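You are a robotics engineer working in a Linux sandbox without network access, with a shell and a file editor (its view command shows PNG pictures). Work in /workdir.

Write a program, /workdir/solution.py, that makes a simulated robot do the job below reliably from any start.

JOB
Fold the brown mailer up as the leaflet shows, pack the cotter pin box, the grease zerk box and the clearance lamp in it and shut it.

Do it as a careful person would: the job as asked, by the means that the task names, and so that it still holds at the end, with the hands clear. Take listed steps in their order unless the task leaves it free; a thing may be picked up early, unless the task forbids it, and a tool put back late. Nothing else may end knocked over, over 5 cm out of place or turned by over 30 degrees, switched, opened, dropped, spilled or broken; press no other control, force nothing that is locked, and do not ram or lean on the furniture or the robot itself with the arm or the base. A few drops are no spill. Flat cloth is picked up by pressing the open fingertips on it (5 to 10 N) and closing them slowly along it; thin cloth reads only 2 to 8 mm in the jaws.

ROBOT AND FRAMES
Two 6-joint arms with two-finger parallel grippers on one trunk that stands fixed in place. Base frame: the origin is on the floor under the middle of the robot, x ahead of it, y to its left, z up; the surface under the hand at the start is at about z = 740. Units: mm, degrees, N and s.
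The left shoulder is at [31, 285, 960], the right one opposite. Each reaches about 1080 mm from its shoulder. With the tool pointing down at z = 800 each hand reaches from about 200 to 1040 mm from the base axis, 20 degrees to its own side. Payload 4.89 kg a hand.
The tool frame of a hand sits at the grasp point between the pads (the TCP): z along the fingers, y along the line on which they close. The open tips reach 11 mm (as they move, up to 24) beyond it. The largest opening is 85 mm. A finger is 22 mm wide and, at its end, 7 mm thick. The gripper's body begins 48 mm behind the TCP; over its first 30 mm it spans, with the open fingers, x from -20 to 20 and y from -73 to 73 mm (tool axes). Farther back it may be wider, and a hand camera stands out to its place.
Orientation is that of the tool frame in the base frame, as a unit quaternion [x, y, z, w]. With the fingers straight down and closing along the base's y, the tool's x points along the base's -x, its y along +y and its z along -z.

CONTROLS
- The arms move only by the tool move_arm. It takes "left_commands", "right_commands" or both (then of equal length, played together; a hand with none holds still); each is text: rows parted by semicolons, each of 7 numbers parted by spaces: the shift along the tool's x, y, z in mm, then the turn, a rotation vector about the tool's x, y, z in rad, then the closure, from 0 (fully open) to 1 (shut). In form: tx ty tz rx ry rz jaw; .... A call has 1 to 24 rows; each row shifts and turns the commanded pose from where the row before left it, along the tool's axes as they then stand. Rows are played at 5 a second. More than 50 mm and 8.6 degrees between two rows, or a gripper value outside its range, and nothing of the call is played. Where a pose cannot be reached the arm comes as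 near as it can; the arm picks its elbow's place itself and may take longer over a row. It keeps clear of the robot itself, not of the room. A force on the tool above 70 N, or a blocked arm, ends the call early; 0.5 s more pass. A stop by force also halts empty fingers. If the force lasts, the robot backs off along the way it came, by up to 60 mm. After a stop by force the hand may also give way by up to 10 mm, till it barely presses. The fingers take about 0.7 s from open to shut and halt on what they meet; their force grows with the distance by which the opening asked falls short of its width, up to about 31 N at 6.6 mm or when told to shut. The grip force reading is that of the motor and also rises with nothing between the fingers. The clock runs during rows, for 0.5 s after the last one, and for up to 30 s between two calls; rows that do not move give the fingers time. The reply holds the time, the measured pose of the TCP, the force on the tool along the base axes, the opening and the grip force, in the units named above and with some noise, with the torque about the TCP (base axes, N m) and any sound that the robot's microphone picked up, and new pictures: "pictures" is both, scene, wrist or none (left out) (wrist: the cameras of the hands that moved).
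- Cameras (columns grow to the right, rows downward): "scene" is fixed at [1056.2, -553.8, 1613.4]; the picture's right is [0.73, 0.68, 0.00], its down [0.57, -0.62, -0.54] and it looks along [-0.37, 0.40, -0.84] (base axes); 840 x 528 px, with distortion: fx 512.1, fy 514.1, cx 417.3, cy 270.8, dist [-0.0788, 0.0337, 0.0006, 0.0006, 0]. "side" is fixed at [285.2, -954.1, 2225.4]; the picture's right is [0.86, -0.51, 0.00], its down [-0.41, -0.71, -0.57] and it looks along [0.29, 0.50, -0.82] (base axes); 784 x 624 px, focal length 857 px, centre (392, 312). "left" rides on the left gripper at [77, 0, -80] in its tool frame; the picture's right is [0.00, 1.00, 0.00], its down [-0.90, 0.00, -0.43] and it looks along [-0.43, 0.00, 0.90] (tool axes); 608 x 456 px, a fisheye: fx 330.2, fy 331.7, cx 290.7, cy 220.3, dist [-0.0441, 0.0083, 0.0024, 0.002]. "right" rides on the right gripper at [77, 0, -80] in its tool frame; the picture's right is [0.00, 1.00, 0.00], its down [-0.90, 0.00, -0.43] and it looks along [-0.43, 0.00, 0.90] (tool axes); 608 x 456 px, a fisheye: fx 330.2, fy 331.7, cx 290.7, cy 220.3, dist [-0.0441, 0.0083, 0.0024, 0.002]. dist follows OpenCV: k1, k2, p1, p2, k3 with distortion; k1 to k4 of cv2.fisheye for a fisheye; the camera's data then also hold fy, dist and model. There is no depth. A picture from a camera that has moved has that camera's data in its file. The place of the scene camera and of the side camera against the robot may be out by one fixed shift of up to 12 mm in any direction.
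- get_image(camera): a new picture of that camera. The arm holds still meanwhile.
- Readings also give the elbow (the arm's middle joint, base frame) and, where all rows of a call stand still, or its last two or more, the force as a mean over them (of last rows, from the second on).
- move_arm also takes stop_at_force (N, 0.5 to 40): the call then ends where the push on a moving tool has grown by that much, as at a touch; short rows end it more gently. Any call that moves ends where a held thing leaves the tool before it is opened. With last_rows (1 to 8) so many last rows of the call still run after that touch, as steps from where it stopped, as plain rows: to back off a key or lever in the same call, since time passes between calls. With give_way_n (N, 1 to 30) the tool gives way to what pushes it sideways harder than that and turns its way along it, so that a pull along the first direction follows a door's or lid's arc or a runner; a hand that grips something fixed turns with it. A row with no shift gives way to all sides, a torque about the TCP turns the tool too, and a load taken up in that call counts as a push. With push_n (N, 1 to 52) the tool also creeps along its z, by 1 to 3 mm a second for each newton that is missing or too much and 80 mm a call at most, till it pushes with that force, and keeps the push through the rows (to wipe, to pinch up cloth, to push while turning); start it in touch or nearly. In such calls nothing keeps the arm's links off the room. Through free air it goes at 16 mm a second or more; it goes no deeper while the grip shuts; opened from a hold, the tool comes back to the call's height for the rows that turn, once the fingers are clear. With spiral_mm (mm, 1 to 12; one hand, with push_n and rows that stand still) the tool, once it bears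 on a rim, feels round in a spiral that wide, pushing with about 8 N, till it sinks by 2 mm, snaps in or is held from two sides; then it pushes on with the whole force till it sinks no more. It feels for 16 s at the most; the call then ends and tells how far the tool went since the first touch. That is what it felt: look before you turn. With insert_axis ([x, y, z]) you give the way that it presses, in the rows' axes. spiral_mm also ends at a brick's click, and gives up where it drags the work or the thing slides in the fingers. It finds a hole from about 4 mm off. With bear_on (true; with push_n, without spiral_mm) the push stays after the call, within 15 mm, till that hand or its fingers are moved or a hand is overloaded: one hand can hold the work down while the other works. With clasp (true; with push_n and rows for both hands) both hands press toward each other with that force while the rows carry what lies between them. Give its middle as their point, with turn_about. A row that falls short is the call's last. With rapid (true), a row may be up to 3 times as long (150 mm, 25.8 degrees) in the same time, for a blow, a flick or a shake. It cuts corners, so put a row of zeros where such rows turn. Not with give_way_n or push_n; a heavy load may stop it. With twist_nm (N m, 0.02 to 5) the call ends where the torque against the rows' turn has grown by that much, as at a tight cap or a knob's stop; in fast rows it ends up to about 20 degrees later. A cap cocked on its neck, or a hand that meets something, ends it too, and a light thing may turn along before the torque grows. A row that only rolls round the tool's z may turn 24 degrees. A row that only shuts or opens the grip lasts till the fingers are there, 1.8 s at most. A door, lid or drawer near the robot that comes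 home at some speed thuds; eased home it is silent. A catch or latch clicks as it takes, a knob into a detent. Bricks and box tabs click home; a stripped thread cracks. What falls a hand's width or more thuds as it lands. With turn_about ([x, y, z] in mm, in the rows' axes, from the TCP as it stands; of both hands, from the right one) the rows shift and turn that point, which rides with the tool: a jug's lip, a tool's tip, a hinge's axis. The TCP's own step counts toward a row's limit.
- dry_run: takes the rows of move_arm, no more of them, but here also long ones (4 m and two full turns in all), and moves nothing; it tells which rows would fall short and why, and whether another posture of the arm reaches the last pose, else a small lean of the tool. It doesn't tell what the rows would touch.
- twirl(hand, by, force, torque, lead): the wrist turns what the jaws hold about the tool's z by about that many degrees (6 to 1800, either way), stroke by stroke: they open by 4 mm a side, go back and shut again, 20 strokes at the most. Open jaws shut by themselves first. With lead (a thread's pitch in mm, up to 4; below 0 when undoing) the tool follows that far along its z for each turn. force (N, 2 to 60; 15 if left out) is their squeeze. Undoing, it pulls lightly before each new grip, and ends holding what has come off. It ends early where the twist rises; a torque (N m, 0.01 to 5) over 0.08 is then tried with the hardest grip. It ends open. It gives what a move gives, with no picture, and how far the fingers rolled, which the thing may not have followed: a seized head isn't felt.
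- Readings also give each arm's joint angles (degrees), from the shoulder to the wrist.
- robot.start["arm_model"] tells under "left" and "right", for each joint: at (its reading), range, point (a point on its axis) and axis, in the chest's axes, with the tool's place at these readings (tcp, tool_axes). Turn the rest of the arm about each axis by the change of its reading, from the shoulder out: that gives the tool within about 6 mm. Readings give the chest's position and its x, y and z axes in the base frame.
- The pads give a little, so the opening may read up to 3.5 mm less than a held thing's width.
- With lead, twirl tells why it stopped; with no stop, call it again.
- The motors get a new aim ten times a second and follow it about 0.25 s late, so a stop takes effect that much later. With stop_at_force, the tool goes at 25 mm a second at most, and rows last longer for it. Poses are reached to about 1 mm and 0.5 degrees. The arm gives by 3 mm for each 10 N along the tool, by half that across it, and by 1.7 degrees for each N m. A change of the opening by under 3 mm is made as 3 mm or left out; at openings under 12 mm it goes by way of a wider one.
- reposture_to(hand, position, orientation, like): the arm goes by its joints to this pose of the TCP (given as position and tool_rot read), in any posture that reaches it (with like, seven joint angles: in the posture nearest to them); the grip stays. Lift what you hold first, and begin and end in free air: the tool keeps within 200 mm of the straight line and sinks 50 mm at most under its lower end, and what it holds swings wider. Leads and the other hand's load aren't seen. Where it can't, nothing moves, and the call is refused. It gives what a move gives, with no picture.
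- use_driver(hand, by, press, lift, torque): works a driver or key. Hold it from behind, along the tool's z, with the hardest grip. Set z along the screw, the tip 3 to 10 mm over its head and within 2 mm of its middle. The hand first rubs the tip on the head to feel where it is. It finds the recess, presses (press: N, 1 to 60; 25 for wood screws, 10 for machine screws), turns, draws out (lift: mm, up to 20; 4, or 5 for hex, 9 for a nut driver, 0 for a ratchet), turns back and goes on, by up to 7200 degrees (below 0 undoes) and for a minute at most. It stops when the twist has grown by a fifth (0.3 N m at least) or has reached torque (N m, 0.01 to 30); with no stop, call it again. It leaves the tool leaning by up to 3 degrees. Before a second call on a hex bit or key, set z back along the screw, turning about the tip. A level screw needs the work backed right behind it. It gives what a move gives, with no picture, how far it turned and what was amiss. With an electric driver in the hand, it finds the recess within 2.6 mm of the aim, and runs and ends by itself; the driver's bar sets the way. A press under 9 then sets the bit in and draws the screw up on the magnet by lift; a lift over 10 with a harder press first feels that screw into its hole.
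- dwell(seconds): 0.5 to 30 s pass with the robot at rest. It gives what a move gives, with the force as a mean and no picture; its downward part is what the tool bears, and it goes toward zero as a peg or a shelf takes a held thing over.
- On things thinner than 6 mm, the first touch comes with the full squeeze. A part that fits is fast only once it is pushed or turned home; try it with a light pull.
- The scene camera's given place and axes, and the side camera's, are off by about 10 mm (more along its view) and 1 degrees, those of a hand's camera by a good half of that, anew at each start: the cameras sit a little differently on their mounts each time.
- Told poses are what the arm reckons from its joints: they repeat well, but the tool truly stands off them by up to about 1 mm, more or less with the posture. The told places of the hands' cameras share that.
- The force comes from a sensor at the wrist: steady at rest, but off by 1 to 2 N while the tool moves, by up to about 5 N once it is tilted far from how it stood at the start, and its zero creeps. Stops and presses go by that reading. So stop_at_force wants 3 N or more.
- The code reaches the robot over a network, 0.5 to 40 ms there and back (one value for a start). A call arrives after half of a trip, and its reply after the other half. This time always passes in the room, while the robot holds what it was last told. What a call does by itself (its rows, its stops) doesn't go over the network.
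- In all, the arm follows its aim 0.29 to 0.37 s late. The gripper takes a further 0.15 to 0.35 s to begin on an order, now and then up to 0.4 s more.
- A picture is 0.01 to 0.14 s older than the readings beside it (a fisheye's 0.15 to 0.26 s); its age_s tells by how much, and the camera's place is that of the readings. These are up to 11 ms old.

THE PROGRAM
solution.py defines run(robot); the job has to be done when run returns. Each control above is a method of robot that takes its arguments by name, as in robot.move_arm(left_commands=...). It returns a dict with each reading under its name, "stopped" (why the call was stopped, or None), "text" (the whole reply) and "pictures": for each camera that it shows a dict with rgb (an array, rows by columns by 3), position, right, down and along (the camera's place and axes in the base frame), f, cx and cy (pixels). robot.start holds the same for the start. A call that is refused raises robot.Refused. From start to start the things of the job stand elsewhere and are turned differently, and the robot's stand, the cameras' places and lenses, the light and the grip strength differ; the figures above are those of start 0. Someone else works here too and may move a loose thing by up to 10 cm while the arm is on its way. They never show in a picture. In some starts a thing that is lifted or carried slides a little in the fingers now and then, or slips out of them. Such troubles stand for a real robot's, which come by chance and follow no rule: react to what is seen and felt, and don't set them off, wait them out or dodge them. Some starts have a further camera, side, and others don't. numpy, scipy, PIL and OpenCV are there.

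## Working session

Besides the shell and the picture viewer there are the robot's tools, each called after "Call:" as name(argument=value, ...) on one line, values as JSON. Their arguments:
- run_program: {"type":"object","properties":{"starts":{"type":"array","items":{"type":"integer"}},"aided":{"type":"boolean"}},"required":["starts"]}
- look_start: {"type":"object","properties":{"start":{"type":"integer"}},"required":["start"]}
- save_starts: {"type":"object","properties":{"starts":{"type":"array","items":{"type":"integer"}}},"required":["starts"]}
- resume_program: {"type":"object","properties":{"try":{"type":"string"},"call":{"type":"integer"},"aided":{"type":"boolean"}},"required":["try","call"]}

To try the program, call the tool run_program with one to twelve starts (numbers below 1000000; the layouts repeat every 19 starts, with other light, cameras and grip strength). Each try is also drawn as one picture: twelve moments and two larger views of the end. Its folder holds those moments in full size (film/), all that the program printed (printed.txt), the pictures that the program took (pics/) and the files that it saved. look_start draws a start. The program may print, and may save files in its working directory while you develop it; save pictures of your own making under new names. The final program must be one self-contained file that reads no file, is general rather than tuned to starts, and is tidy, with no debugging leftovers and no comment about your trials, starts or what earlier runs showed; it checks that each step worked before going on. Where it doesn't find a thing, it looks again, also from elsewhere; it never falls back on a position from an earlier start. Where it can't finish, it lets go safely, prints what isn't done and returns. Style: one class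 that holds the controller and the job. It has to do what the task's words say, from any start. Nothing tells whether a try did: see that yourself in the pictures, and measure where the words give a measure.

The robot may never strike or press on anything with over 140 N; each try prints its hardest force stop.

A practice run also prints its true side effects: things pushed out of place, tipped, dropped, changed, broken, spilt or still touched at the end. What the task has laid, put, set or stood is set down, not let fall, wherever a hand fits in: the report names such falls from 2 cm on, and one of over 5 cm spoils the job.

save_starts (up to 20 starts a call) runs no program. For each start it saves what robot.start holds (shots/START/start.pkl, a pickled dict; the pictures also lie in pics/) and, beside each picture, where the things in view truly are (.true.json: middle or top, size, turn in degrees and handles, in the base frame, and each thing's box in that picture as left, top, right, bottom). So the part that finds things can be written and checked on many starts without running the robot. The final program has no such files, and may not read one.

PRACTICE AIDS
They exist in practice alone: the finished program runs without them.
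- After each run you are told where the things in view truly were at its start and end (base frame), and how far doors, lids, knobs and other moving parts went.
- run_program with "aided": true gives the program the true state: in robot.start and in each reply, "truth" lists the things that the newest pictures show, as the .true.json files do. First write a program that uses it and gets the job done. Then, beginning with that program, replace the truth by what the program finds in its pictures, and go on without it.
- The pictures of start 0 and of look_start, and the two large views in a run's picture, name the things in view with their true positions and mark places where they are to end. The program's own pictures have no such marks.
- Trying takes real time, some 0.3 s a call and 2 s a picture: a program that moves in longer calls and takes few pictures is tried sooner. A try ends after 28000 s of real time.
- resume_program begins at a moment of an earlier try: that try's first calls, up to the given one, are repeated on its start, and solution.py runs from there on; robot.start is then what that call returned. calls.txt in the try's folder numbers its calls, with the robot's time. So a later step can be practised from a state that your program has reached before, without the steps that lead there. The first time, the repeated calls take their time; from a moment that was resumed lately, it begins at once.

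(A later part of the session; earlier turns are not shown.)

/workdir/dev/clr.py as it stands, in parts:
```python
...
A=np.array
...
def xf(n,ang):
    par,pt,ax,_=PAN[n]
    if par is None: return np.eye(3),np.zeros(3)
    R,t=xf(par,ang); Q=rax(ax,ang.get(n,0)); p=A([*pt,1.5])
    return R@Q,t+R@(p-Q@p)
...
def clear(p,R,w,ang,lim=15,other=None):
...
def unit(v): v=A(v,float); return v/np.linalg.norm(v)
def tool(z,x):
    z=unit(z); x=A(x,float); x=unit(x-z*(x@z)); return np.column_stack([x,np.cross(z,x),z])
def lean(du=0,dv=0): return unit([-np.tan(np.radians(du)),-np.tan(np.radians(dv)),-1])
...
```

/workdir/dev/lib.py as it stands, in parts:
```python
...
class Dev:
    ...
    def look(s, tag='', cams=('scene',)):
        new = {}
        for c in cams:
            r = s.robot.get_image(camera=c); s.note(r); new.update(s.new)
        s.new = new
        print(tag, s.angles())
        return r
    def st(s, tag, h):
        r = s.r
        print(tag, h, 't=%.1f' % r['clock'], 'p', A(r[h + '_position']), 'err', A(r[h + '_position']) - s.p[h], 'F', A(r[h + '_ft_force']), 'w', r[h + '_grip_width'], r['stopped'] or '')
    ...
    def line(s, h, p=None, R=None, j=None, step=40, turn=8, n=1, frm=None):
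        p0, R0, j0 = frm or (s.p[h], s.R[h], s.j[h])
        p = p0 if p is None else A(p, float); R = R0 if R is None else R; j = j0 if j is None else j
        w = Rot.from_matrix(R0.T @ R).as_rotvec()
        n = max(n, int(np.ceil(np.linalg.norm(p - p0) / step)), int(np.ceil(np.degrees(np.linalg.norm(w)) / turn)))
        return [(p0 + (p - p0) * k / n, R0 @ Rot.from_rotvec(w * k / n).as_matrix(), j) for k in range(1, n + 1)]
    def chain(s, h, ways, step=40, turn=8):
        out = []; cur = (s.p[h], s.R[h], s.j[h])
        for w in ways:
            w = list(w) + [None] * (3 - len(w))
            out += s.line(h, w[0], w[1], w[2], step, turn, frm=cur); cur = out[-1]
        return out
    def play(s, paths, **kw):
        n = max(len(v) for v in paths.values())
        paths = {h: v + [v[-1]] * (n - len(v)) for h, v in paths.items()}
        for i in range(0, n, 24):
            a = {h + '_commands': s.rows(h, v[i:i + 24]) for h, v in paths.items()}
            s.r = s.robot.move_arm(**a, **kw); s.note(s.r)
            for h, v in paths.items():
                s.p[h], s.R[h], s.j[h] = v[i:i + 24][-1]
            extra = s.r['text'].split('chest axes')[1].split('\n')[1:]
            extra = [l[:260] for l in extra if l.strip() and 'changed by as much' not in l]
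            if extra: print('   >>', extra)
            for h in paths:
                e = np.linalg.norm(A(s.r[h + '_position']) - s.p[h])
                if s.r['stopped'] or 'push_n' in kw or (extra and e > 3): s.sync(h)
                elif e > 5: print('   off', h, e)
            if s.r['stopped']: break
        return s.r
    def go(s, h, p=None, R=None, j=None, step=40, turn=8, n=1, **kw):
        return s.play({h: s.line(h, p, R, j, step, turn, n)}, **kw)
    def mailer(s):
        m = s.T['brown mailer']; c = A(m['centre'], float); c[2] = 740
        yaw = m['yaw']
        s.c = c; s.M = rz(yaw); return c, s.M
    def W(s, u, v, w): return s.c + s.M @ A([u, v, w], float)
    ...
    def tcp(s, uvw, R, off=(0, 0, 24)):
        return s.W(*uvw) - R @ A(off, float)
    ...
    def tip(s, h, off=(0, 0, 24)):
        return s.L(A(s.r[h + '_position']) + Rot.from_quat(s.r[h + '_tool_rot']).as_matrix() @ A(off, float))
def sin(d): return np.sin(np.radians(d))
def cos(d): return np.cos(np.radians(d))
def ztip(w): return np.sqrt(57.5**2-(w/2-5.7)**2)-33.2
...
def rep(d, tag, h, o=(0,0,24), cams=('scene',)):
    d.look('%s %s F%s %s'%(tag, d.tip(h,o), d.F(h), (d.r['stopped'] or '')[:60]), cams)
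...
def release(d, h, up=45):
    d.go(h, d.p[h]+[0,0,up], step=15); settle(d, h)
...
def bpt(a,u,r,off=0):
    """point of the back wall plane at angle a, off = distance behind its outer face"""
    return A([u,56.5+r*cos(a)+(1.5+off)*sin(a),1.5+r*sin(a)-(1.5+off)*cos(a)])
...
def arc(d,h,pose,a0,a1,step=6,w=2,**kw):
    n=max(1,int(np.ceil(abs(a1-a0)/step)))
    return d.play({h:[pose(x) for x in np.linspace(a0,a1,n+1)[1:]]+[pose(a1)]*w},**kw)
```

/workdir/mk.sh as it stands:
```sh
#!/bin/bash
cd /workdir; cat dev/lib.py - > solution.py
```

```bash
cd /workdir; cat >> dev/clr.py <<'E'
TIP=A([(sx*x,sy*y,z) for x,y,z in ((9,6,0),(11,7,-4),(10,12,-6)) for sx in (1,-1) for sy in (1,-1)],float)
def touch(P,n,R,gap=0):
    """TCP for a shut hand whose tip bears on the face through P with outward normal n"""
    off=max(-(TIP@R.T)@n)
    return A(P)+n*(off+gap)-R[:,2]*24
def face(name,ang,u,v):
    Q,t=xf(name,ang); return t+Q@A([u,v,0.]),-Q[:,2]
def drop(s,*keys): return ' '.join(x for x in s.split() if not any(k in x for k in keys))
E
cat > /tmp/a.py <<'E'
import sys; sys.path.insert(0,'dev')
from clr import *
I=np.interp
RL=tool(lean(-25,0),[-1,0,0]); pl=A([-45,-56.5,38])-RL[:,2]*24
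base={'B':80,'LID':5,'F':90}
print('holder',clear(pl,RL,3,base))
print('back ear')
for a in (-15,0,20,45,70,90,110,135,150,165):
    ang=dict(base,rbe=max(a,0))
    R=tool(lean(I(a,[0,60,110,160],[52,50,35,20]),I(a,[0,45,90,160],[22,15,-5,-22])),[0,-1,0])
    P,n=face('rbe',dict(ang,rbe=a),94.8+I(a,[0,60,160],[36,35,36]),56.5+I(a,[0,90],[40,42]))
    p=touch(P,n,R); print(a,(p+R[:,2]*24).round(),clear(p,R,0,ang,20,other=(pl,RL,3)))
print('front ear')
for a in (-20,0,20,45,70,90,110,135,150,165):
    ang=dict(base,rbe=90,rfe=max(a,0))
    R=tool(lean(I(a,[0,90,160],[25,25,20]),I(a,[0,90,160],[-15,-10,3])),[0,-1,0])
    P,n=face('rfe',dict(ang,rfe=a),94.8+36,-56.5-44)
    p=touch(P,n,R); print(a,(p+R[:,2]*24).round(),clear(p,R,0,ang,20,other=(pl,RL,3)))
E
python3 /tmp/a.py
```

```text
holder k-:F=-0 k+:F=-0 f-:F=-0 f+:F=0 k-:lfe=12 k+:lfe=12
back ear
-15 [126.  85.  37.] f+:rbe=9 f-:rbe=10 k+:rw=12
0 [131.  76.  39.] f+:rbe=-1 f-:rbe=0 k+:rw=10
20 [132.  63.  41.] f+:rbe=-1 f-:rbe=1 k+:rw=8
45 [127.  46.  45.] f+:rbe=-1 k+:rw=-1 f-:rbe=2
70 [115.  34.  48.] f+:rbe=-1 f-:rbe=4 k+:rw=15 body:rw=19
90 [102.  29.  49.] f+:rbe=-1 sbox:rw=4 f-:rbe=5 body:rw=17
110 [91. 28. 49.] f+:rbe=-1 sbox:rw=1 f-:rbe=5
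135 [77. 32. 49.] f+:rbe=-1 f-:rbe=3 sbox:rw=10
150 [69. 37. 48.] f+:rbe=-1 f-:rbe=1 sbox:rw=12 f-:B=15 f+:B=16 sbox:LID=17
165 [63. 45. 46.] f+:rbe=-1 f-:rbe=-0 f-:B=7 f+:B=8 sbox:rw=10 sbox:LID=12 f+:LID=18 cam:F=19 sbox:tuck=19 f-:LID=20
front ear
-20 [124. -82.  45.] f+:rfe=13 f-:rfe=13
0 [131. -68.  46.] f+:rfe=-1 f-:rfe=-1
20 [133. -55.  45.] f+:rfe=-1 f-:rfe=1
45 [129. -40.  46.] f+:rfe=-1 f-:rfe=4
70 [118. -27.  45.] f+:rfe=-1 f-:rfe=7
90 [105. -21.  46.] f+:rfe=-0 f-:rfe=8
110 [ 95. -18.  46.] f+:rfe=-1 f-:rfe=8 f+:rbe=18 f-:rbe=18
135 [ 80. -20.  46.] f+:rfe=-1 f-:rfe=6
150 [ 71. -26.  46.] f+:rfe=-1 f-:rfe=4 f+:F=18 f-:F=18 k-:F=18 k-:rfe=19 k+:rfe=19
165 [ 63. -34.  46.] f+:rfe=-1 f-:rfe=1 f-:F=10 f+:F=10 k-:F=11 k-:rfe=13 k+:F=16 k+:rfe=17
```

```bash
cd /workdir; cat > /tmp/a.py <<'E'
import sys; sys.path.insert(0,'dev')
from clr import *
I=np.interp
RL=tool(lean(-25,0),[-1,0,0]); pl=A([-45,-56.5,38])-RL[:,2]*24
for B in (78,88):
  base={'B':B,'LID':5,'F':90}
  print('back ear',B)
  for a in (-15,0,20,35,50,70,90,110,135,150,165):
    ang=dict(base,rbe=max(a,0))
    R=tool(-unit([I(a,[0,60,110,160],[.86,.86,.6,.3]),I(a,[0,40,75,110,160],[.2,.1,-.2,-.35,-.42]),I(a,[0,60,110,160],[.5,.5,.72,.85])]),[0,-1,0])
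    P,n=face('rbe',dict(ang,rbe=a),94.8+I(a,[0,60,160],[34,35,36]),56.5+I(a,[0,90],[40,42]))
    p=touch(P,n,R); print(a,(p+R[:,2]*24).round(),clear(p,R,0,ang,20,other=(pl,RL,3)))
E
python3 /tmp/a.py
```

```text
back ear 78
-15 [124.  86.  36.] f+:rbe=8 f-:rbe=9 k+:rw=18
0 [129.  78.  38.] f+:rbe=-1 f-:rbe=1
20 [131.  65.  41.] f+:rbe=-1 f-:rbe=1 k+:rw=20
35 [130.  55.  44.] f+:rbe=-1 f-:rbe=1 k+:rw=17
50 [125.  45.  46.] f+:rbe=-1 f-:rbe=2 k+:rw=17
70 [115.  36.  48.] f+:rbe=-1 f-:rbe=3
90 [102.  31.  50.] f+:rbe=-1 f-:rbe=4
110 [89. 30. 50.] f+:rbe=-1 f-:rbe=4
135 [76. 34. 49.] f+:rbe=-1 f-:rbe=2 cam:rfe=19
150 [68. 40. 48.] f+:rbe=-1 f-:rbe=1 f-:B=15 f+:B=16 cam:rfe=18 cam:F=19
165 [62. 47. 46.] f+:rbe=-1 f-:rbe=-0 f-:B=7 f+:B=8 cam:F=13 cam:rfe=15 f+:LID=19
back ear 88
-15 [124.  80.  41.] f+:rbe=9 f-:rbe=9
0 [129.  70.  41.] f+:rbe=-1 f-:rbe=-1
20 [131.  57.  42.] f+:rbe=-1 f-:rbe=-0
35 [129.  46.  43.] f+:rbe=-1 f-:rbe=0 k+:rw=18
50 [125.  37.  43.] f+:rbe=-1 f-:rbe=1 k+:rw=14
70 [115.  28.  44.] f+:rbe=-1 f-:rbe=2 k+:rw=19
90 [102.  23.  45.] f+:rbe=-1 f-:rbe=4
110 [89. 22. 45.] f+:rbe=-1 f-:rbe=4 sbox:rw=12
135 [77. 26. 45.] f+:rbe=-1 f-:rbe=3 sbox:rw=13 cam:rfe=19
150 [69. 31. 44.] f+:rbe=-1 f-:rbe=1 sbox:rw=10 sbox:LID=15 f-:B=16 f+:B=16 cam:rfe=18 cam:F=20
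165 [63. 39. 44.] f+:rbe=-1 f-:rbe=-0 sbox:LID=4 sbox:rw=4 f-:B=8 f+:B=8 sbox:tuck=13 cam:F=15 cam:rfe=16 f+:LID=18 f-:LID=19
```

```bash
cd /workdir; cat >> dev/lib.py <<'E'
I=np.interp
TIP=A([(sx*x,sy*y,z) for x,y,z in ((9,6,0),(11,7,-4),(10,12,-6)) for sx in (1,-1) for sy in (1,-1)],float)
HAND={1:'right',-1:'left'}
def touch(d,P,n,R,gap=0):
    n=d.M@n
    return d.W(*P)+n*(max(-(TIP@R.T)@n)+gap)-R[:,2]*24
def earface(s,e,wall,a,r,h):
    """e=+1 back, -1 front"""
    up=A([0,e*cos(wall),sin(wall)]); inn=A([0,-e*sin(wall),cos(wall)]); out=A([s,0,0.])
    n=out*sin(a)-inn*cos(a)
    return A([s*94.8,e*56.5,1.5])+up*h+(out*cos(a)+inn*sin(a))*r+1.5*n, n
def ang(d,k): return d.T['brown mailer '+k]['now']
E
./mk.sh <<'E'
def run(robot):
    d = Dev(robot); d.look(); d.mailer(); s=1; h,o=HAND[s],HAND[-s]
    d.go('right',d.p['right']+d.M@[60,-10,80])
    release(d,'left',60); d.look(); d.mailer()
    RL=d.tool(lean(-25*s,0),[-s,0,0])
    d.play({o:d.chain(o,[(d.tcp((-190*s,-20,130),RL),RL,.55),(d.tcp((-70*s,-58,110),RL),),(d.tcp((-45*s,-58,38),RL),)])})
    d.go(o,j=1.,n=2); d.go(o,d.tcp((-45*s,-56.5,37.5),RL),n=2); rep(d,'grip',o); d.st('',o); d.mailer()
    def back(a):
        R=d.tool(-unit([s*I(a,[0,60,110,160],[.86,.86,.6,.3]),I(a,[0,40,75,110,160],[.2,.1,-.2,-.35,-.42]),I(a,[0,60,110,160],[.5,.5,.72,.85])]),[0,-1,0])
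        return touch(d,*earface(s,1,I(a,[0,60,120],[81,84,79]),a,I(a,[0,60,160],[34,35,36]),I(a,[0,90],[40,45])),R),R,1.
    def front(a):
        R=d.tool(lean(s*I(a,[0,90,160],[25,25,20]),I(a,[0,90,160],[-15,-10,3])),[0,-1,0])
        return touch(d,*earface(s,-1,90,a,36,44),R),R,1.
    p,R,_=back(-20)
    d.play({h:d.chain(h,[(d.tcp((220*s,-60,130),R),R),(p+d.M@[70*s,10,40],),(p,)])}); rep(d,'behind',h)
    a0=-20
    for a in (45,90,130,160):
        arc(d,h,back,a0,a,step=10); a0=a; rep(d,a,h)
    robot.dwell(seconds=5)
    arc(d,h,back,a0,70,step=10); rep(d,'rest',h)
    p,R,_=front(-30)
    d.play({h:d.chain(h,[(d.p[h]+d.M@[50*s,0,55],),(p+d.M@[20*s,-5,60],R),(p,)])}); rep(d,'behind',h)
    a0=-30
    for a in (45,90,130,160):
        arc(d,h,front,a0,a,step=10); a0=a; rep(d,a,h)
    robot.dwell(seconds=5)
    arc(d,h,front,a0,70,step=10); rep(d,'rest',h)
    d.go(h,d.p[h]+d.M@[50*s,0,55]); d.look('',('scene','side',h))
E
```

```text
(no output)
```

Call:
resume_program(try="019_start12", call=81, aided=true)

```text
start 12: the program crashed; ended at 161 s after 21 calls; force stops 1, the hardest at 71 N; side effects: order box front is still touched; order box right back ear is still touched; order box lid is still touched; order box right dust is still touched; picture: runs/020_start12/film.png
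truly, at the start (base frame, mm): brown mailer middle [646.0, -113.0, 741.0], turned -104.0 degrees; cotter pin box middle [819.0, 194.0, 748.0], turned 29.0 degrees; brown mailer inside top [650.0, -114.0, 743.0], turned -104.0 degrees; grease zerk box middle [777.0, 350.0, 748.0], turned -176.0 degrees; clearance lamp middle [792.0, -350.0, 748.0], turned -95.0 degrees; brown mailer right inner wall middle [596.0, -321.0, 741.0], turned to 0.0 degrees (shut 90.0, open 0.0); brown mailer right wall top middle [605.0, -283.0, 741.0], turned to 0.0 degrees (shut 90.0, open 0.0); brown mailer right front ear middle [529.0, -208.0, 741.0], turned to -0.0 degrees (shut 90.0, open 0.0); brown mailer right outer wall middle [614.0, -244.0, 741.0], turned to -0.0 degrees (shut 90.0, open 0.0); brown mailer right back ear middle [707.0, -251.0, 741.0], turned to 0.0 degrees (shut 90.0, open 0.0); brown mailer front wall middle [556.0, -91.0, 741.0], turned to -0.0 degrees (shut 90.0, open 0.0); brown mailer back wall middle [737.0, -135.0, 741.0], turned to -0.0 degrees (shut 90.0, open 0.0); brown mailer right lid wing middle [798.0, -267.0, 741.0], turned to 0.0 degrees (shut 90.0, open 0.0); brown mailer left inner wall middle [697.0, 95.0, 741.0], turned to 0.0 degrees (shut 90.0, open 0.0); brown mailer lid middle [825.0, -157.0, 741.0], turned to -0.0 degrees (shut 90.0, open 0.0); brown mailer left front ear middle [585.0, 25.0, 741.0], turned to -0.0 degrees (shut 90.0, open 0.0)
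truly, at the end (base frame, mm): brown mailer middle [572.0, -24.0, 751.0], turned -88.0 degrees; cotter pin box middle [819.0, 194.0, 748.0], turned 29.0 degrees; brown mailer inside top [576.0, -24.0, 752.0], turned -88.0 degrees; grease zerk box middle [777.0, 350.0, 748.0], turned -176.0 degrees; clearance lamp middle [792.0, -350.0, 748.0], turned -95.0 degrees; brown mailer right back ear middle [613.0, -140.0, 791.0], turned to 11.9 degrees (shut 90.0, open 0.0); brown mailer front wall middle [515.0, -23.0, 787.0], turned to 90.3 degrees (shut 90.0, open 0.0); brown mailer right outer wall middle [576.0, -159.0, 760.0], turned to -3.5 degrees (shut 90.0, open 0.0); brown mailer left front ear middle [508.0, 96.0, 775.0], turned to -8.0 degrees (shut 90.0, open 0.0); brown mailer right lid wing middle [579.0, -128.0, 877.0], turned to 9.2 degrees (shut 90.0, open 0.0); brown mailer right wall top middle [577.0, -199.0, 761.0], turned to 0.5 degrees (shut 90.0, open 0.0); brown mailer right front ear middle [515.0, -143.0, 795.0], turned to -8.0 degrees (shut 90.0, open 0.0); brown mailer lid middle [580.0, -14.0, 869.0], turned to -2.1 degrees (shut 90.0, open 0.0); brown mailer left lid wing middle [577.0, 100.0, 859.0], turned to 0.0 degrees (shut 90.0, open 0.0); brown mailer right inner wall middle [578.0, -238.0, 762.0], turned to 0.6 degrees (shut 90.0, open 0.0); brown mailer back wall middle [614.0, -20.0, 785.0], turned to 112.8 degrees (shut 90.0, open 0.0)
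truly, parts that move: brown mailer right inner wall turns from 90 (shut) to 0 (open) degrees: 0 at the start, 0 to 0.6 on the way, 0.6 at the end; brown mailer right wall top turns from 90 (shut) to 0 (open) degrees: 0 at the start, 0 to 2.4 on the way, 0.5 at the end; brown mailer right front ear turns from 90 (shut) to 0 (open) degrees: -0 at the start, -19.9 to 0.1 on the way, -8 at the end; brown mailer right outer wall turns from 90 (shut) to 0 (open) degrees: -0 at the start, -8.8 to -0 on the way, -3.5 at the end; brown mailer right back ear turns from 90 (shut) to 0 (open) degrees: 0 at the start, -1.1 to 21.8 on the way, 11.9 at the end; brown mailer front wall turns from 90 (shut) to 0 (open) degrees: -0 at the start, -0 to 145.2 on the way, 90.3 at the end; brown mailer back wall turns from 90 (shut) to 0 (open) degrees: -0 at the start, -0 to 114.5 on the way, 112.8 at the end; brown mailer right lid wing turns from 90 (shut) to 0 (open) degrees: 0 at the start, 0 to 10.2 on the way, 9.2 at the end
F=86 B=79 lfe=-8 rfe=-8 lbe=-1 lo=0 lt=-0 li=1 ro=0 rt=-0 lw=0 | [574.0, -40.0, 741.0] yaw -89.0 tilt 0
   off left 15.33916555748708
 F=86 lfe=-8 rfe=-8 lbe=-1 lo=0 lt=-0 li=0 ro=0 rt=-0 lw=0 rw=1 | [574.0, -40.0, 741.0] yaw -89.0 tilt 0
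grip [-45.5 -57.3  38.8] F[0.9 0.7 0.5]  F=90 B=77 lfe=-8 rfe=-8 lbe=-1 lo=0 lt=-0 li=0 ro=0 LID=4 lw=0 | [573.0, -40.0, 742.0] yaw -89.0 tilt 0
 left t=144.1 p [515.8  14.7 800.5] err [-0.7  0.6  1.2] F [ 0.7 -0.9  0.5] w 2.9 
behind [122.1  86.5  36.9] F[ 1.2  2.1 -0.4]  F=90 B=76 lfe=-8 lbe=-1 rbe=-1 lo=0 lt=-0 ro=0 rt=-0 ri=0 rw=1 | [573.0, -40.0, 742.0] yaw -89.0 tilt 0
45 [128.2  45.4  45.9] F[3.5 5.6 0.2]  F=94 lfe=-8 rfe=-8 rbe=16 lo=1 ro=-2 rt=1 ri=0 LID=4 lw=0 rw=1 | [572.0, -40.0, 746.0] yaw -90.0 tilt 3
   off right 9.501360629538123
90 [109.7  33.4  55. ] F[17.9 16.8  4.2]  F=95 B=113 lfe=-8 rfe=-8 rbe=17 lo=2 ro=-6 rt=2 LID=-9 lw=0 rw=2 | [566.0, -40.0, 747.0] yaw -91.0 tilt 4
   off right 23.70953952575086
130 [97.4 40.  61.6] F[58.7 21.8  7.5]  F=93 B=114 lfe=-8 rfe=-8 rbe=22 lo=3 ro=-9 rt=1 LID=-11 lw=0 rw=10 | [570.0, -28.0, 752.0] yaw -89.0 tilt 5
   >> ['stops so far: 1, the hardest at 71 N', 'stopped in row 4 (right hand): the force on the tool passed its limit at 71 N (the readings are from after the stop); the commanded pose is now the measured one']
160 [99.3 47.7 59. ] F[ 1.9  3.3 -0.7] stopped in row 4 (right hand): the force on the tool passed  F=90 B=113 lfe=-8 rfe=-8 rbe=13 ro=-4 rt=0 ri=1 LID=-2 lw=0 rw=9 | [571.0, -24.0, 751.0] yaw -88.0 tilt 5
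Traceback (most recent call last):
  File "solution.py", line 163, in run
    arc(d,h,back,a0,70,step=10); rep(d,'rest',h)
    ~~~^^^^^^^^^^^^^^^^^^^^^^^^
  File "solution.py", line 131, in arc
    return d.play({h:[pose(x) for x in np.linspace(a0,a1,n+1)[1:]]+[pose(a1)]*w},**kw)
           ~~~~~~^^^^^^^^^^^^^^^^^^^^^^^^^^^^^^^^^^^^^^^^^^^^^^^^^^^^^^^^^^^^^^^^^^^^^
  File "solution.py", line 65, in play
    s.r = s.robot.move_arm(**a, **kw); s.note(s.r)
          ~~~~~~~~~~~~~~~~^^^^^^^^^^^
Refused: row 1 steps farther than a row can; nothing moved
```

```bash
cd /workdir; cat > /tmp/a.py <<'E'
import sys; sys.path.insert(0,'dev')
from clr import *
I=np.interp
RL=tool(lean(-25,0),[-1,0,0]); pl=A([-45,-56.5,38])-RL[:,2]*24
for B in (78,90):
  base={'B':B,'LID':5,'F':90}
  print('back ear',B)
  for a in (-15,0,20,35,50,70,90,110,135,150,165):
    ang=dict(base,rbe=max(a,0))
    R=tool(-unit([I(a,[0,60,110,160],[.77,.77,.55,.25]),I(a,[0,40,75,110,160],[.25,.12,-.17,-.3,-.33]),I(a,[0,60,110,160],[.58,.58,.78,.9])]),[0,-1,I(a,[0,90],[.5,0])])
    P,n=face('rbe',dict(ang,rbe=a),94.8+I(a,[0,60,160],[40,41,40]),56.5+I(a,[0,90,140],[17,17,24]))
    p=touch(P,n,R); print(a,(p+R[:,2]*24).round(),drop(clear(p,R,0,ang,22,other=(pl,RL,3)),'f+:table','f-:table',':floor'))
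E
python3 /tmp/a.py
```

```text
back ear 78
-15 [129.  85.  13.] f-:rbe=11 k-:table=12 f+:rbe=13 f-:ro=17 k+:rbe=21
0 [135.  73.  15.] f-:rbe=-1 f+:rbe=1 f-:ro=12 k-:table=15 k+:rbe=15 f+:ro=18
20 [137.  57.  19.] f+:rbe=-1 f-:rbe=-1 f-:ro=8 f+:ro=15 k+:rbe=17 k-:table=19 k+:rw=19 k-:ri=21 f-:rt=22
35 [134.  46.  21.] f+:rbe=-1 f-:rbe=0 f-:ro=9 f+:ro=15 k+:rbe=19 k-:ri=19 k+:rw=20 k-:table=21 k-:rt=22
50 [129.  36.  23.] f+:rbe=-1 f-:rbe=1 f-:ro=12 f+:ro=18 k+:rw=19 k+:rbe=21 k-:ri=22
70 [118.  26.  25.] f+:rbe=-1 f-:rbe=3 f-:ro=16
90 [103.  20.  27.] f+:rbe=-0 f-:rbe=5 f-:ro=17 k+:rbe=21 f+:ro=22
110 [88. 21. 29.] f+:rbe=-1 f-:rbe=5 cam:rfe=16 f-:ro=21 k+:rbe=21
135 [73. 27. 32.] f+:rbe=-1 f-:rbe=3 cam:rfe=13 cam:F=18
150 [65. 33. 31.] f+:rbe=-1 f-:rbe=1 cam:rfe=13 cam:F=13 f-:B=17 f+:B=18
165 [59. 42. 29.] f+:rbe=-1 f-:rbe=-0 cam:F=8 f-:B=9 f+:B=9 cam:rfe=10 sbox:rw=14 sbox:LID=15
back ear 90
-15 [129.  82.  18.] f-:rbe=11 f+:rbe=14 k-:table=18 f-:ro=19
0 [135.  70.  18.] f-:rbe=-1 f+:rbe=2 f-:ro=13 k-:table=18 f+:ro=19 k+:rbe=21
20 [136.  52.  18.] f-:rbe=-1 f+:rbe=-1 f-:ro=6 f+:ro=13 k-:table=18 k-:ri=19 f-:rt=20 k+:rbe=21 k-:rt=22
35 [134.  41.  19.] f+:rbe=-1 f-:rbe=-1 f-:ro=6 f+:ro=13 k-:ri=16 k+:rw=18 k-:rt=18 k-:table=19 f-:rt=21
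50 [129.  32.  19.] f+:rbe=-1 f-:rbe=1 f-:ro=7 f+:ro=14 k-:ri=17 k+:rw=17 k-:rt=18 k-:table=20 k-:ro=20
70 [118.  21.  18.] f+:rbe=-1 f-:rbe=2 f-:ro=9 f+:ro=15 k+:rw=17 k-:ro=21 k-:rt=21 k+:rbe=22
90 [103.  16.  19.] f+:rbe=-0 f-:rbe=5 f-:ro=9 f+:ro=14 k+:rbe=18 cam:rfe=19 sbox:rw=19
110 [89. 15. 21.] f+:rbe=-1 f-:rbe=5 sbox:rw=9 cam:rfe=11 f-:ro=13 k+:rbe=16 f+:ro=19
135 [75. 20. 25.] f+:rbe=-1 f-:rbe=4 sbox:rw=6 cam:rfe=9 cam:F=16 k+:rbe=17 sbox:LID=21 f-:ro=21
150 [66. 26. 26.] f+:rbe=-1 sbox:rw=1 sbox:LID=1 f-:rbe=2 cam:rfe=10 cam:F=11 k+:rbe=17 f+:B=19 f-:B=19 sbox:tuck=19 k-:rbe=20 body:rw=22
165 [59. 35. 26.] sbox:LID=-1 f+:rbe=-1 sbox:rw=-1 f-:rbe=0 sbox:tuck=3 cam:F=6 cam:rfe=9 f-:B=10 f+:B=10 body:LID=13 body:rw=13 k+:rbe=15 k-:rbe=15 k+:LID=20 k-:LID=21 k-:rw=21 k+:B=22 k-:B=22
```

```bash
cd /workdir; python3 - <<'E'
import re
s=open('dev/lib.py').read()
s=s.replace("""        n = max(len(v) for v in paths.values())
""","""        paths = {h: s.line(h, *v[0], step=45, turn=8.3) + v[1:] for h, v in paths.items()}
        n = max(len(v) for v in paths.values())
""")
s=s.replace("""            if s.r['stopped']: break
""","""            if s.r['stopped']:
                if 'stop_at_force' not in kw and 'limit' in s.r['stopped']: raise SystemExit('force stop')
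                break
""")
open('dev/lib.py','w').write(s)
E
./mk.sh <<'E'
def run(robot):
    d = Dev(robot); d.look(); d.mailer(); s=1; h,o=HAND[s],HAND[-s]
    d.j[o]=1.
    def back(a):
        R=d.tool(-unit([s*I(a,[0,60,110,160],[.77,.77,.55,.25]),I(a,[0,40,75,110,160],[.25,.12,-.17,-.33,-.38]),I(a,[0,60,110,160],[.58,.58,.78,.9])]),[0,-1,I(a,[0,90],[.5,0])])
        return touch(d,*earface(s,1,I(a,[0,60,120],[81,84,77]),a,I(a,[0,60,160],[40,41,40]),I(a,[0,75,130],[17,17,33])),R),R,1.
    def front(a):
        R=d.tool(lean(s*I(a,[0,90,160],[25,25,20]),I(a,[0,90,160],[-15,-10,3])),[0,-1,0])
        return touch(d,*earface(s,-1,90,a,39,44),R),R,1.
    p,R,_=back(-20)
    d.play({h:d.chain(h,[(d.tcp((220*s,-60,130),R),R),(p+d.M@[60*s,10,45],),(p,)])}); rep(d,'behind',h)
    a0=-20
    for a in (20,45,90,130,160):
        arc(d,h,back,a0,a,step=10); a0=a; rep(d,a,h,cams=('scene',o))
    robot.dwell(seconds=5)
    arc(d,h,back,a0,70,step=10); rep(d,'rest',h,cams=('scene',o))
    p,R,_=front(-30)
    d.play({h:d.chain(h,[(d.p[h]+d.M@[50*s,0,75],),(p+d.M@[20*s,-5,60],R),(p,)])}); rep(d,'behind',h)
    a0=-30
    for a in (45,90,130,160):
        arc(d,h,front,a0,a,step=10); a0=a; rep(d,a,h,cams=('scene',o))
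    robot.dwell(seconds=5)
    arc(d,h,front,a0,70,step=10); rep(d,'rest',h)
    d.go(h,d.p[h]+d.M@[50*s,0,55]); d.look('',('scene','side',h))
E
sed -n 88,96p runs/020_start12/calls.txt
```

```text
88 142.1 s move_arm
89 144.1 s move_arm
90 144.1 s get_image
91 148.0 s move_arm
92 148.1 s get_image
93 150.6 s move_arm
94 150.6 s get_image
95 152.7 s move_arm
96 152.7 s get_image
```

Call:
resume_program(try="020_start12", call=90, aided=true)

```text
start 12: the program ran to its end; ended at 188 s after 43 calls; force stops 0; side effects: order box front is still touched; picture: runs/021_start12/film.png
truly, at the start (base frame, mm): brown mailer middle [646.0, -113.0, 741.0], turned -104.0 degrees; cotter pin box middle [819.0, 194.0, 748.0], turned 29.0 degrees; brown mailer inside top [650.0, -114.0, 743.0], turned -104.0 degrees; grease zerk box middle [777.0, 350.0, 748.0], turned -176.0 degrees; clearance lamp middle [792.0, -350.0, 748.0], turned -95.0 degrees; brown mailer right inner wall middle [596.0, -321.0, 741.0], turned to 0.0 degrees (shut 90.0, open 0.0); brown mailer right wall top middle [605.0, -283.0, 741.0], turned to 0.0 degrees (shut 90.0, open 0.0); brown mailer right front ear middle [529.0, -208.0, 741.0], turned to -0.0 degrees (shut 90.0, open 0.0); brown mailer right outer wall middle [614.0, -244.0, 741.0], turned to -0.0 degrees (shut 90.0, open 0.0); brown mailer right back ear middle [707.0, -251.0, 741.0], turned to 0.0 degrees (shut 90.0, open 0.0); brown mailer front wall middle [556.0, -91.0, 741.0], turned to -0.0 degrees (shut 90.0, open 0.0); brown mailer back wall middle [737.0, -135.0, 741.0], turned to -0.0 degrees (shut 90.0, open 0.0); brown mailer right lid wing middle [798.0, -267.0, 741.0], turned to 0.0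 degrees (shut 90.0, open 0.0); brown mailer left inner wall middle [697.0, 95.0, 741.0], turned to 0.0 degrees (shut 90.0, open 0.0); brown mailer lid middle [825.0, -157.0, 741.0], turned to -0.0 degrees (shut 90.0, open 0.0); brown mailer left front ear middle [585.0, 25.0, 741.0], turned to -0.0 degrees (shut 90.0, open 0.0)
truly, at the end (base frame, mm): brown mailer middle [573.0, -39.0, 742.0], turned -89.0 degrees; cotter pin box middle [819.0, 194.0, 748.0], turned 29.0 degrees; brown mailer inside top [577.0, -39.0, 743.0], turned -89.0 degrees; grease zerk box middle [777.0, 350.0, 748.0], turned -176.0 degrees; clearance lamp middle [792.0, -350.0, 748.0], turned -95.0 degrees; brown mailer front wall middle [517.0, -40.0, 778.0], turned to 90.2 degrees (shut 90.0, open 0.0); brown mailer left front ear middle [511.0, 80.0, 777.0], turned to -8.0 degrees (shut 90.0, open 0.0); brown mailer left outer wall middle [571.0, 96.0, 742.0], turned to 0.1 degrees (shut 90.0, open 0.0); brown mailer right front ear middle [543.0, -133.0, 777.0], turned to 93.5 degrees (shut 90.0, open 0.0); brown mailer right wall top middle [576.0, -214.0, 742.0], turned to -0.0 degrees (shut 90.0, open 0.0); brown mailer right inner wall middle [576.0, -253.0, 742.0], turned to 0.1 degrees (shut 90.0, open 0.0); brown mailer right outer wall middle [575.0, -174.0, 742.0], turned to 0.0 degrees (shut 90.0, open 0.0); brown mailer right back ear middle [623.0, -135.0, 784.0], turned to 85.8 degrees (shut 90.0, open 0.0); brown mailer back wall middle [645.0, -38.0, 775.0], turned to 64.7 degrees (shut 90.0, open 0.0); brown mailer left wall top middle [570.0, 136.0, 742.0], turned to -0.5 degrees (shut 90.0, open 0.0); brown mailer left back ear middle [643.0, 82.0, 773.0], turned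 to -1.1 degrees (shut 90.0, open 0.0)
truly, parts that move: brown mailer right inner wall turns from 90 (shut) to 0 (open) degrees: 0 at the start, 0 to 0.1 on the way, 0.1 at the end; brown mailer right wall top turns from 90 (shut) to 0 (open) degrees: 0 at the start, 0 to 0 on the way, -0 at the end; brown mailer right front ear turns from 90 (shut) to 0 (open) degrees: -0 at the start, -8 to 159.4 on the way, 93.5 at the end; brown mailer right outer wall turns from 90 (shut) to 0 (open) degrees: -0 at the start, -0 to 0.1 on the way, 0 at the end; brown mailer right back ear turns from 90 (shut) to 0 (open) degrees: 0 at the start, -1.1 to 148.9 on the way, 85.8 at the end; brown mailer front wall turns from 90 (shut) to 0 (open) degrees: -0 at the start, -0 to 90.7 on the way, 90.2 at the end; brown mailer back wall turns from 90 (shut) to 0 (open) degrees: -0 at the start, -0 to 88.3 on the way, 64.7 at the end; brown mailer right lid wing turns from 90 (shut) to 0 (open) degrees: 0 at the start, 0 to 0.6 on the way, 0.6 at the end
 F=90 B=77 lfe=-8 rfe=-8 lbe=-1 lo=0 lt=-0 li=0 ro=0 LID=4 lw=0 | [573.0, -40.0, 742.0] yaw -89.0 tilt 0
behind [127.4  87.4  13.3] F[ 1.1  2.  -0.1]  F=90 B=76 lfe=-8 lbe=-1 rbe=-1 lo=0 lt=-0 ro=0 rt=-0 ri=0 rw=1 | [573.0, -40.0, 742.0] yaw -89.0 tilt 0
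20 [137.5  54.9  18.8] F[ 1.2  3.5 -0.4]  F=91 B=83 lfe=-8 rfe=-8 lbe=-1 rbe=17 lo=0 ro=0 rt=-0 ri=0 rw=1 | [572.0, -41.0, 742.0] yaw -90.0 tilt 0
45 [131.9  36.9  20.9] F[ 0.9  3.8 -0.8]  F=91 B=88 lfe=-8 rfe=-8 lbe=-1 rbe=41 lo=0 ro=0 rt=-0 ri=0 rw=1 | [572.0, -40.0, 742.0] yaw -90.0 tilt 0
90 [103.9  18.9  29.5] F[ 0.8  1.5 -0.5]  F=90 B=85 lfe=-8 rfe=-8 lbe=-1 rbe=87 lo=0 ro=0 rt=-0 ri=0 rw=1 | [573.0, -39.0, 742.0] yaw -89.0 tilt 0
130 [77.  27.1 42.1] F[ 0.5  0.6 -0.9]  F=90 B=72 lfe=-8 rfe=-8 rbe=122 lo=0 ro=0 rt=-0 ri=0 LID=4 rw=1 | [573.0, -39.0, 742.0] yaw -89.0 tilt 0
160 [61.4 40.5 38.7] F[ 0.6 -0.5 -0.9]  F=90 B=66 lfe=-8 rfe=-8 rbe=149 lo=0 lt=-0 ro=0 rt=-0 LID=4 rw=1 | [573.0, -39.0, 742.0] yaw -89.0 tilt 0
rest [118.4  23.   22.3] F[-0.4  1.5 -0.8]  F=90 B=63 lfe=-8 rfe=-8 rbe=86 lo=0 lt=-0 ro=0 rt=-0 ri=0 rw=1 | [573.0, -39.0, 742.0] yaw -89.0 tilt 0
behind [121.4 -91.3  45.7] F[ 0.   1.1 -0.5]  F=90 B=64 lfe=-8 rfe=-8 lbe=-1 rbe=86 lo=0 lt=-0 ro=0 rt=-0 ri=0 | [573.0, -39.0, 742.0] yaw -89.0 tilt 0
45 [132.6 -39.8  45.5] F[ 0.7 -0.4 -1.1]  F=90 B=64 lfe=-8 rfe=37 lbe=-1 rbe=86 lo=0 lt=-0 ro=0 rt=-0 ri=0 | [574.0, -38.0, 742.0] yaw -88.0 tilt 0
90 [106.1 -18.8  45.7] F[ 1.4  0.4 -0.5]  F=90 B=64 lfe=-8 rfe=84 rbe=86 lo=0 lt=-0 ro=0 rt=-0 ri=0 rw=1 | [574.0, -39.0, 742.0] yaw -89.0 tilt 0
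130 [ 82.2 -18.3  45.9] F[2.1 1.6 0.2]  F=90 B=64 lfe=-8 rfe=124 rbe=86 lo=0 lt=-0 ro=0 rt=-0 ri=0 rw=1 | [573.0, -39.0, 742.0] yaw -89.0 tilt 0
160 [ 63.9 -31.4  45.9] F[0.8 2.6 0.5]  F=90 B=64 lfe=-8 rfe=159 lbe=-1 rbe=86 lo=0 lt=-0 ro=0 rt=-0 rw=1 | [573.0, -39.0, 742.0] yaw -89.0 tilt 0
rest [119.6 -25.2  45.6] F[-0.6  1.2 -0.3]  F=90 B=65 lfe=-8 rfe=94 lbe=-1 rbe=86 lo=0 lt=-0 ro=0 rt=-0 ri=0 | [573.0, -39.0, 742.0] yaw -89.0 tilt 0
 F=90 B=65 lfe=-8 rfe=94 lbe=-1 rbe=86 lo=0 lt=-0 ro=0 rt=-0 ri=0 | [573.0, -39.0, 742.0] yaw -89.0 tilt 0
```

```bash
cd /workdir; ./mk.sh <<'E'
def run(robot):
    d = Dev(robot); d.look(); d.mailer(); s=1; h,o=HAND[s],HAND[-s]
    d.j[o]=1.
    # nudge the back wall
    R=d.tool(-unit([.85*s,.3,.4]),[0,1,0])
    def nud(a): return touch(d,bpt(a,70*s,110),A([0,sin(a),-cos(a)]),R),R,1.
    R=d.tool(-unit([.8*s,.45,.4]),[0,0,1])
    p,R,_=nud(52)
    d.play({h:d.chain(h,[(p+d.M@[130*s,0,40],R),(p,)])})
    arc(d,h,nud,52,100); rep(d,'nudge',h); arc(d,h,nud,100,65); rep(d,'rest',h)
    V=-25
    R=d.tool(lean(45*s,0),[0,-1,0]); dd=A([s*.707,0,.707]); m=A([-s*.707,0,.707])
    def lift(a):
        if a<=45:
            E=A([s*(98.2+150*cos(a)+1.5*sin(a)),V,150*sin(a)]); tip=E-I(a,[14,45],[18,25])*dd-12*m
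            return d.tcp(tip,R),R,1.
        n=A([s*sin(a),0,-cos(a)])
        return touch(d,A([s*(98.2+125*cos(a)),V,1.5+125*sin(a)])+1.5*n,n,R),R,1.
    p,R,_=lift(14); g=d.p[o].copy()
    d.play({h:d.chain(h,[(d.p[h]+d.M@[140*s,0,30],),(p+d.M@[45*s,0,60],R),(p+d.M@[45*s,0,0],)]),o:d.line(o,g+[0,0,45],step=8)}); rep(d,'lifted',h)
    d.go(h,p,step=15); d.go(o,g,step=10); rep(d,'on finger',h)
    a0=14
    for a in (45,70,90,100):
        arc(d,h,lift,a0,a); a0=a; rep(d,a,h,cams=('scene',o))
    arc(d,h,lift,100,85); 
    d.look('',('side',h))
E
tail -3 runs/021_start12/calls.txt
```

```text
131 188.1 s get_image
132 188.2 s get_image
133 188.2 s get_image
```

Call:
resume_program(try="021_start12", call=133, aided=true)

```text
start 12: the program ran to its end; ended at 217 s after 26 calls; force stops 0; side effects: order box front is still touched; order box right inner is still touched; picture: runs/022_start12/film.png
truly, at the start (base frame, mm): brown mailer middle [646.0, -113.0, 741.0], turned -104.0 degrees; cotter pin box middle [819.0, 194.0, 748.0], turned 29.0 degrees; brown mailer inside top [650.0, -114.0, 743.0], turned -104.0 degrees; grease zerk box middle [777.0, 350.0, 748.0], turned -176.0 degrees; clearance lamp middle [792.0, -350.0, 748.0], turned -95.0 degrees; brown mailer right inner wall middle [596.0, -321.0, 741.0], turned to 0.0 degrees (shut 90.0, open 0.0); brown mailer right wall top middle [605.0, -283.0, 741.0], turned to 0.0 degrees (shut 90.0, open 0.0); brown mailer right front ear middle [529.0, -208.0, 741.0], turned to -0.0 degrees (shut 90.0, open 0.0); brown mailer right outer wall middle [614.0, -244.0, 741.0], turned to -0.0 degrees (shut 90.0, open 0.0); brown mailer right back ear middle [707.0, -251.0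, 741.0], turned to 0.0 degrees (shut 90.0, open 0.0); brown mailer front wall middle [556.0, -91.0, 741.0], turned to -0.0 degrees (shut 90.0, open 0.0); brown mailer back wall middle [737.0, -135.0, 741.0], turned to -0.0 degrees (shut 90.0, open 0.0); brown mailer right lid wing middle [798.0, -267.0, 741.0], turned to 0.0 degrees (shut 90.0, open 0.0); brown mailer left inner wall middle [697.0, 95.0, 741.0], turned to 0.0 degrees (shut 90.0, open 0.0); brown mailer lid middle [825.0, -157.0, 741.0], turned to -0.0 degrees (shut 90.0, open 0.0); brown mailer left front ear middle [585.0, 25.0, 741.0], turned to -0.0 degrees (shut 90.0, open 0.0)
truly, at the end (base frame, mm): brown mailer middle [574.0, -39.0, 742.0], turned -89.0 degrees; cotter pin box middle [819.0, 194.0, 748.0], turned 29.0 degrees; brown mailer inside top [578.0, -39.0, 744.0], turned -89.0 degrees; grease zerk box middle [777.0, 350.0, 748.0], turned -176.0 degrees; clearance lamp middle [792.0, -350.0, 748.0], turned -95.0 degrees; brown mailer right inner wall middle [575.0, -150.0, 856.0], turned to 4.1 degrees (shut 90.0, open 0.0); brown mailer front wall middle [517.0, -40.0, 779.0], turned to 90.0 degrees (shut 90.0, open 0.0); brown mailer left front ear middle [512.0, 80.0, 778.0], turned to -8.0 degrees (shut 90.0, open 0.0); brown mailer right wall top middle [575.0, -149.0, 817.0], turned to 4.4 degrees (shut 90.0, open 0.0); brown mailer right outer wall middle [575.0, -143.0, 778.0], turned to 81.1 degrees (shut 90.0, open 0.0); brown mailer right front ear middle [544.0, -133.0, 777.0], turned to 93.4 degrees (shut 90.0, open 0.0); brown mailer left outer wall middle [572.0, 96.0, 744.0], turned to 0.2 degrees (shut 90.0, open 0.0); brown mailer right lid wing middle [672.0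, -152.0, 862.0], turned to 1.4 degrees (shut 90.0, open 0.0); brown mailer right back ear middle [620.0, -135.0, 783.0], turned to 85.9 degrees (shut 90.0, open 0.0); brown mailer back wall middle [643.0, -38.0, 777.0], turned to 69.9 degrees (shut 90.0, open 0.0); brown mailer left back ear middle [641.0, 82.0, 776.0], turned to -1.1 degrees (shut 90.0, open 0.0)
truly, parts that move: brown mailer right inner wall turns from 90 (shut) to 0 (open) degrees: 0 at the start, 0 to 10.1 on the way, 4.1 at the end; brown mailer right wall top turns from 90 (shut) to 0 (open) degrees: 0 at the start, 0 to 11.7 on the way, 4.4 at the end; brown mailer right front ear turns from 90 (shut) to 0 (open) degrees: -0 at the start, -8 to 159.4 on the way, 93.4 at the end; brown mailer right outer wall turns from 90 (shut) to 0 (open) degrees: -0 at the start, -0 to 90.4 on the way, 81.1 at the end; brown mailer right back ear turns from 90 (shut) to 0 (open) degrees: 0 at the start, -1.1 to 148.9 on the way, 85.9 at the end; brown mailer front wall turns from 90 (shut) to 0 (open) degrees: -0 at the start, -0 to 91.6 on the way, 90 at the end; brown mailer back wall turns from 90 (shut) to 0 (open) degrees: -0 at the start, -0 to 92.4 on the way, 69.9 at the end; brown mailer right lid wing turns from 90 (shut) to 0 (open) degrees: 0 at the start, 0 to 1.4 on the way, 1.4 at the end
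 F=90 B=65 lfe=-8 rfe=94 lbe=-1 rbe=86 lo=0 lt=-0 ro=0 rt=-0 ri=0 | [573.0, -39.0, 742.0] yaw -89.0 tilt 0
nudge [ 70.9  47.3 113.2] F[1.8 4.9 2.8]  F=92 B=92 lfe=-8 rfe=94 lbe=-1 rbe=86 lo=0 LID=11 lw=0 rw=1 tuck=1 | [572.0, -40.0, 743.0] yaw -90.0 tilt 1
rest [ 70.4 116.7  95.3] F[1.3 1.1 0.5]  F=90 B=80 lfe=-8 rfe=94 lbe=-1 rbe=86 lo=0 lt=-0 LID=5 rw=1 tuck=1 | [573.0, -39.0, 742.0] yaw -89.0 tilt 0
lifted [286.  -23.9  15. ] F[0.2 1.1 0.2]  F=67 B=72 lfe=-8 rfe=94 lbe=-1 lo=0 lt=-0 li=0 ro=0 rt=-0 ri=0 | [569.0, -40.0, 764.0] yaw -89.0 tilt 23
   off right 6.447948036306034
on finger [240.6 -24.4  14.9] F[ 1.3  1.4 -0.7]  F=90 B=70 lfe=-8 rfe=93 lbe=-1 lo=0 lt=-0 ro=10 rt=5 ri=5 LID=4 | [574.0, -39.0, 742.0] yaw -89.0 tilt 0
45 [197.4 -24.6  79.7] F[ 1.8  1.3 -1.2]  F=90 B=70 lfe=-8 rfe=93 lbe=-1 rbe=86 lo=0 lt=-0 ro=37 rt=10 ri=9 | [574.0, -39.0, 742.0] yaw -89.0 tilt 0
70 [150.5 -25.  114.8] F[ 1.7  1.6 -0.2]  F=90 B=70 lfe=-8 rfe=93 lbe=-1 rbe=86 lo=0 ro=63 rt=8 ri=7 rw=1 | [574.0, -39.0, 742.0] yaw -89.0 tilt 0
90 [104.5 -25.6 126.1] F[ 1.5  1.4 -0.6]  F=90 B=70 lfe=-8 rfe=93 lbe=-1 rbe=87 lo=0 ro=84 rt=7 ri=6 rw=1 | [574.0, -39.0, 742.0] yaw -89.0 tilt 0
100 [ 81.8 -24.9 125.4] F[ 2.4  1.9 -0.2]  F=90 B=70 lfe=-8 rfe=93 lbe=-1 rbe=91 lo=0 ro=90 rt=12 ri=10 rw=1 | [574.0, -39.0, 742.0] yaw -89.0 tilt 0
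 F=90 B=70 lfe=-8 rfe=93 lbe=-1 rbe=86 lo=0 ro=81 rt=4 ri=4 rw=1 | [574.0, -39.0, 742.0] yaw -89.0 tilt 0
```

```bash
cd /workdir; cat >> dev/lib.py <<'E'
def finger(w,k):
    """outline of one fingertip (k=+-1: on which side of the tool's y)"""
    return A([(x,k*(w/2+y),ztip(w)+z) for x in (-10,10) for y,z in ((0,0),(7,0),(12,-6))],float)
def touch1(d,P,n,R,w,k):
    n=d.M@n; F=finger(w,k); c=A([0,k*(w/2+3.5),ztip(w)])
    return d.W(*P)+n*max(-((F-c)@R.T)@n)-R@c
E
./mk.sh <<'E'
def run(robot):
    d = Dev(robot); d.look(); d.mailer(); s=1; h,o=HAND[s],HAND[-s]
    d.j[o]=1.; V=-5
    def roll(f,w=58):
        R=d.tool(lean(s*I(f,[100,150],[15,0]),-5),[0,-1,0])
        t=min(f/2,90) if f<100 else I(f,[100,150],[50,90])
        S=A([s*(98.2-6.8*sin(t)),V,74.6+6.8*cos(t)]); n=A([s*cos(f),0,sin(f)]); r=I(f,[0,90,180],[50,48,45])
        return touch1(d,S+r*A([-s*sin(f),0,cos(f)])+1.5*n,n,R,w,s),R,1-w/85
    p,R,_=roll(10,0)
    d.go(h,p,R); rep(d,10,h)
    p,R,j=roll(30)
    d.go(h,p,R,j,n=3); d.go(h,n=3); rep(d,30,h); d.st('',h)
    a0=30
    for a in (60,90,110,125):
        arc(d,h,roll,a0,a); a0=a; rep(d,a,h,cams=('scene',o)); print('   outer pad',d.tip(h,(0,-s*29,ztip(58))))
    d.look('',('side',h))
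    R=d.tool(lean(0,-5),[0,-1,0])
    for w in (48,40,32,24,16,10):
        d.go(h,d.tcp((s*(100-w/2),V,I(w,[10,48],[28,36])),R,(0,0,ztip(w))),R,1-w/85,n=2); d.go(h,n=2); rep(d,'w%d'%w,h,cams=('scene',o)); print('  ',d.r[h+'_grip_width'],d.r[h+'_finger_force'],d.r['text'].split('chest axes')[1][60:300])
    d.go(h,j=1.,n=3); rep(d,'shut',h); print('  ',d.r[h+'_grip_width'],d.r['text'].split('chest axes')[1][60:300])
    robot.dwell(seconds=3)
    d.go(h,j=.6,n=3); rep(d,'open',h)
    d.go(h,d.p[h]+[0,0,90]); d.look('',('scene','side',h))
E
tail -1 runs/022_start12/calls.txt
```

```text
159 216.7 s get_image
```

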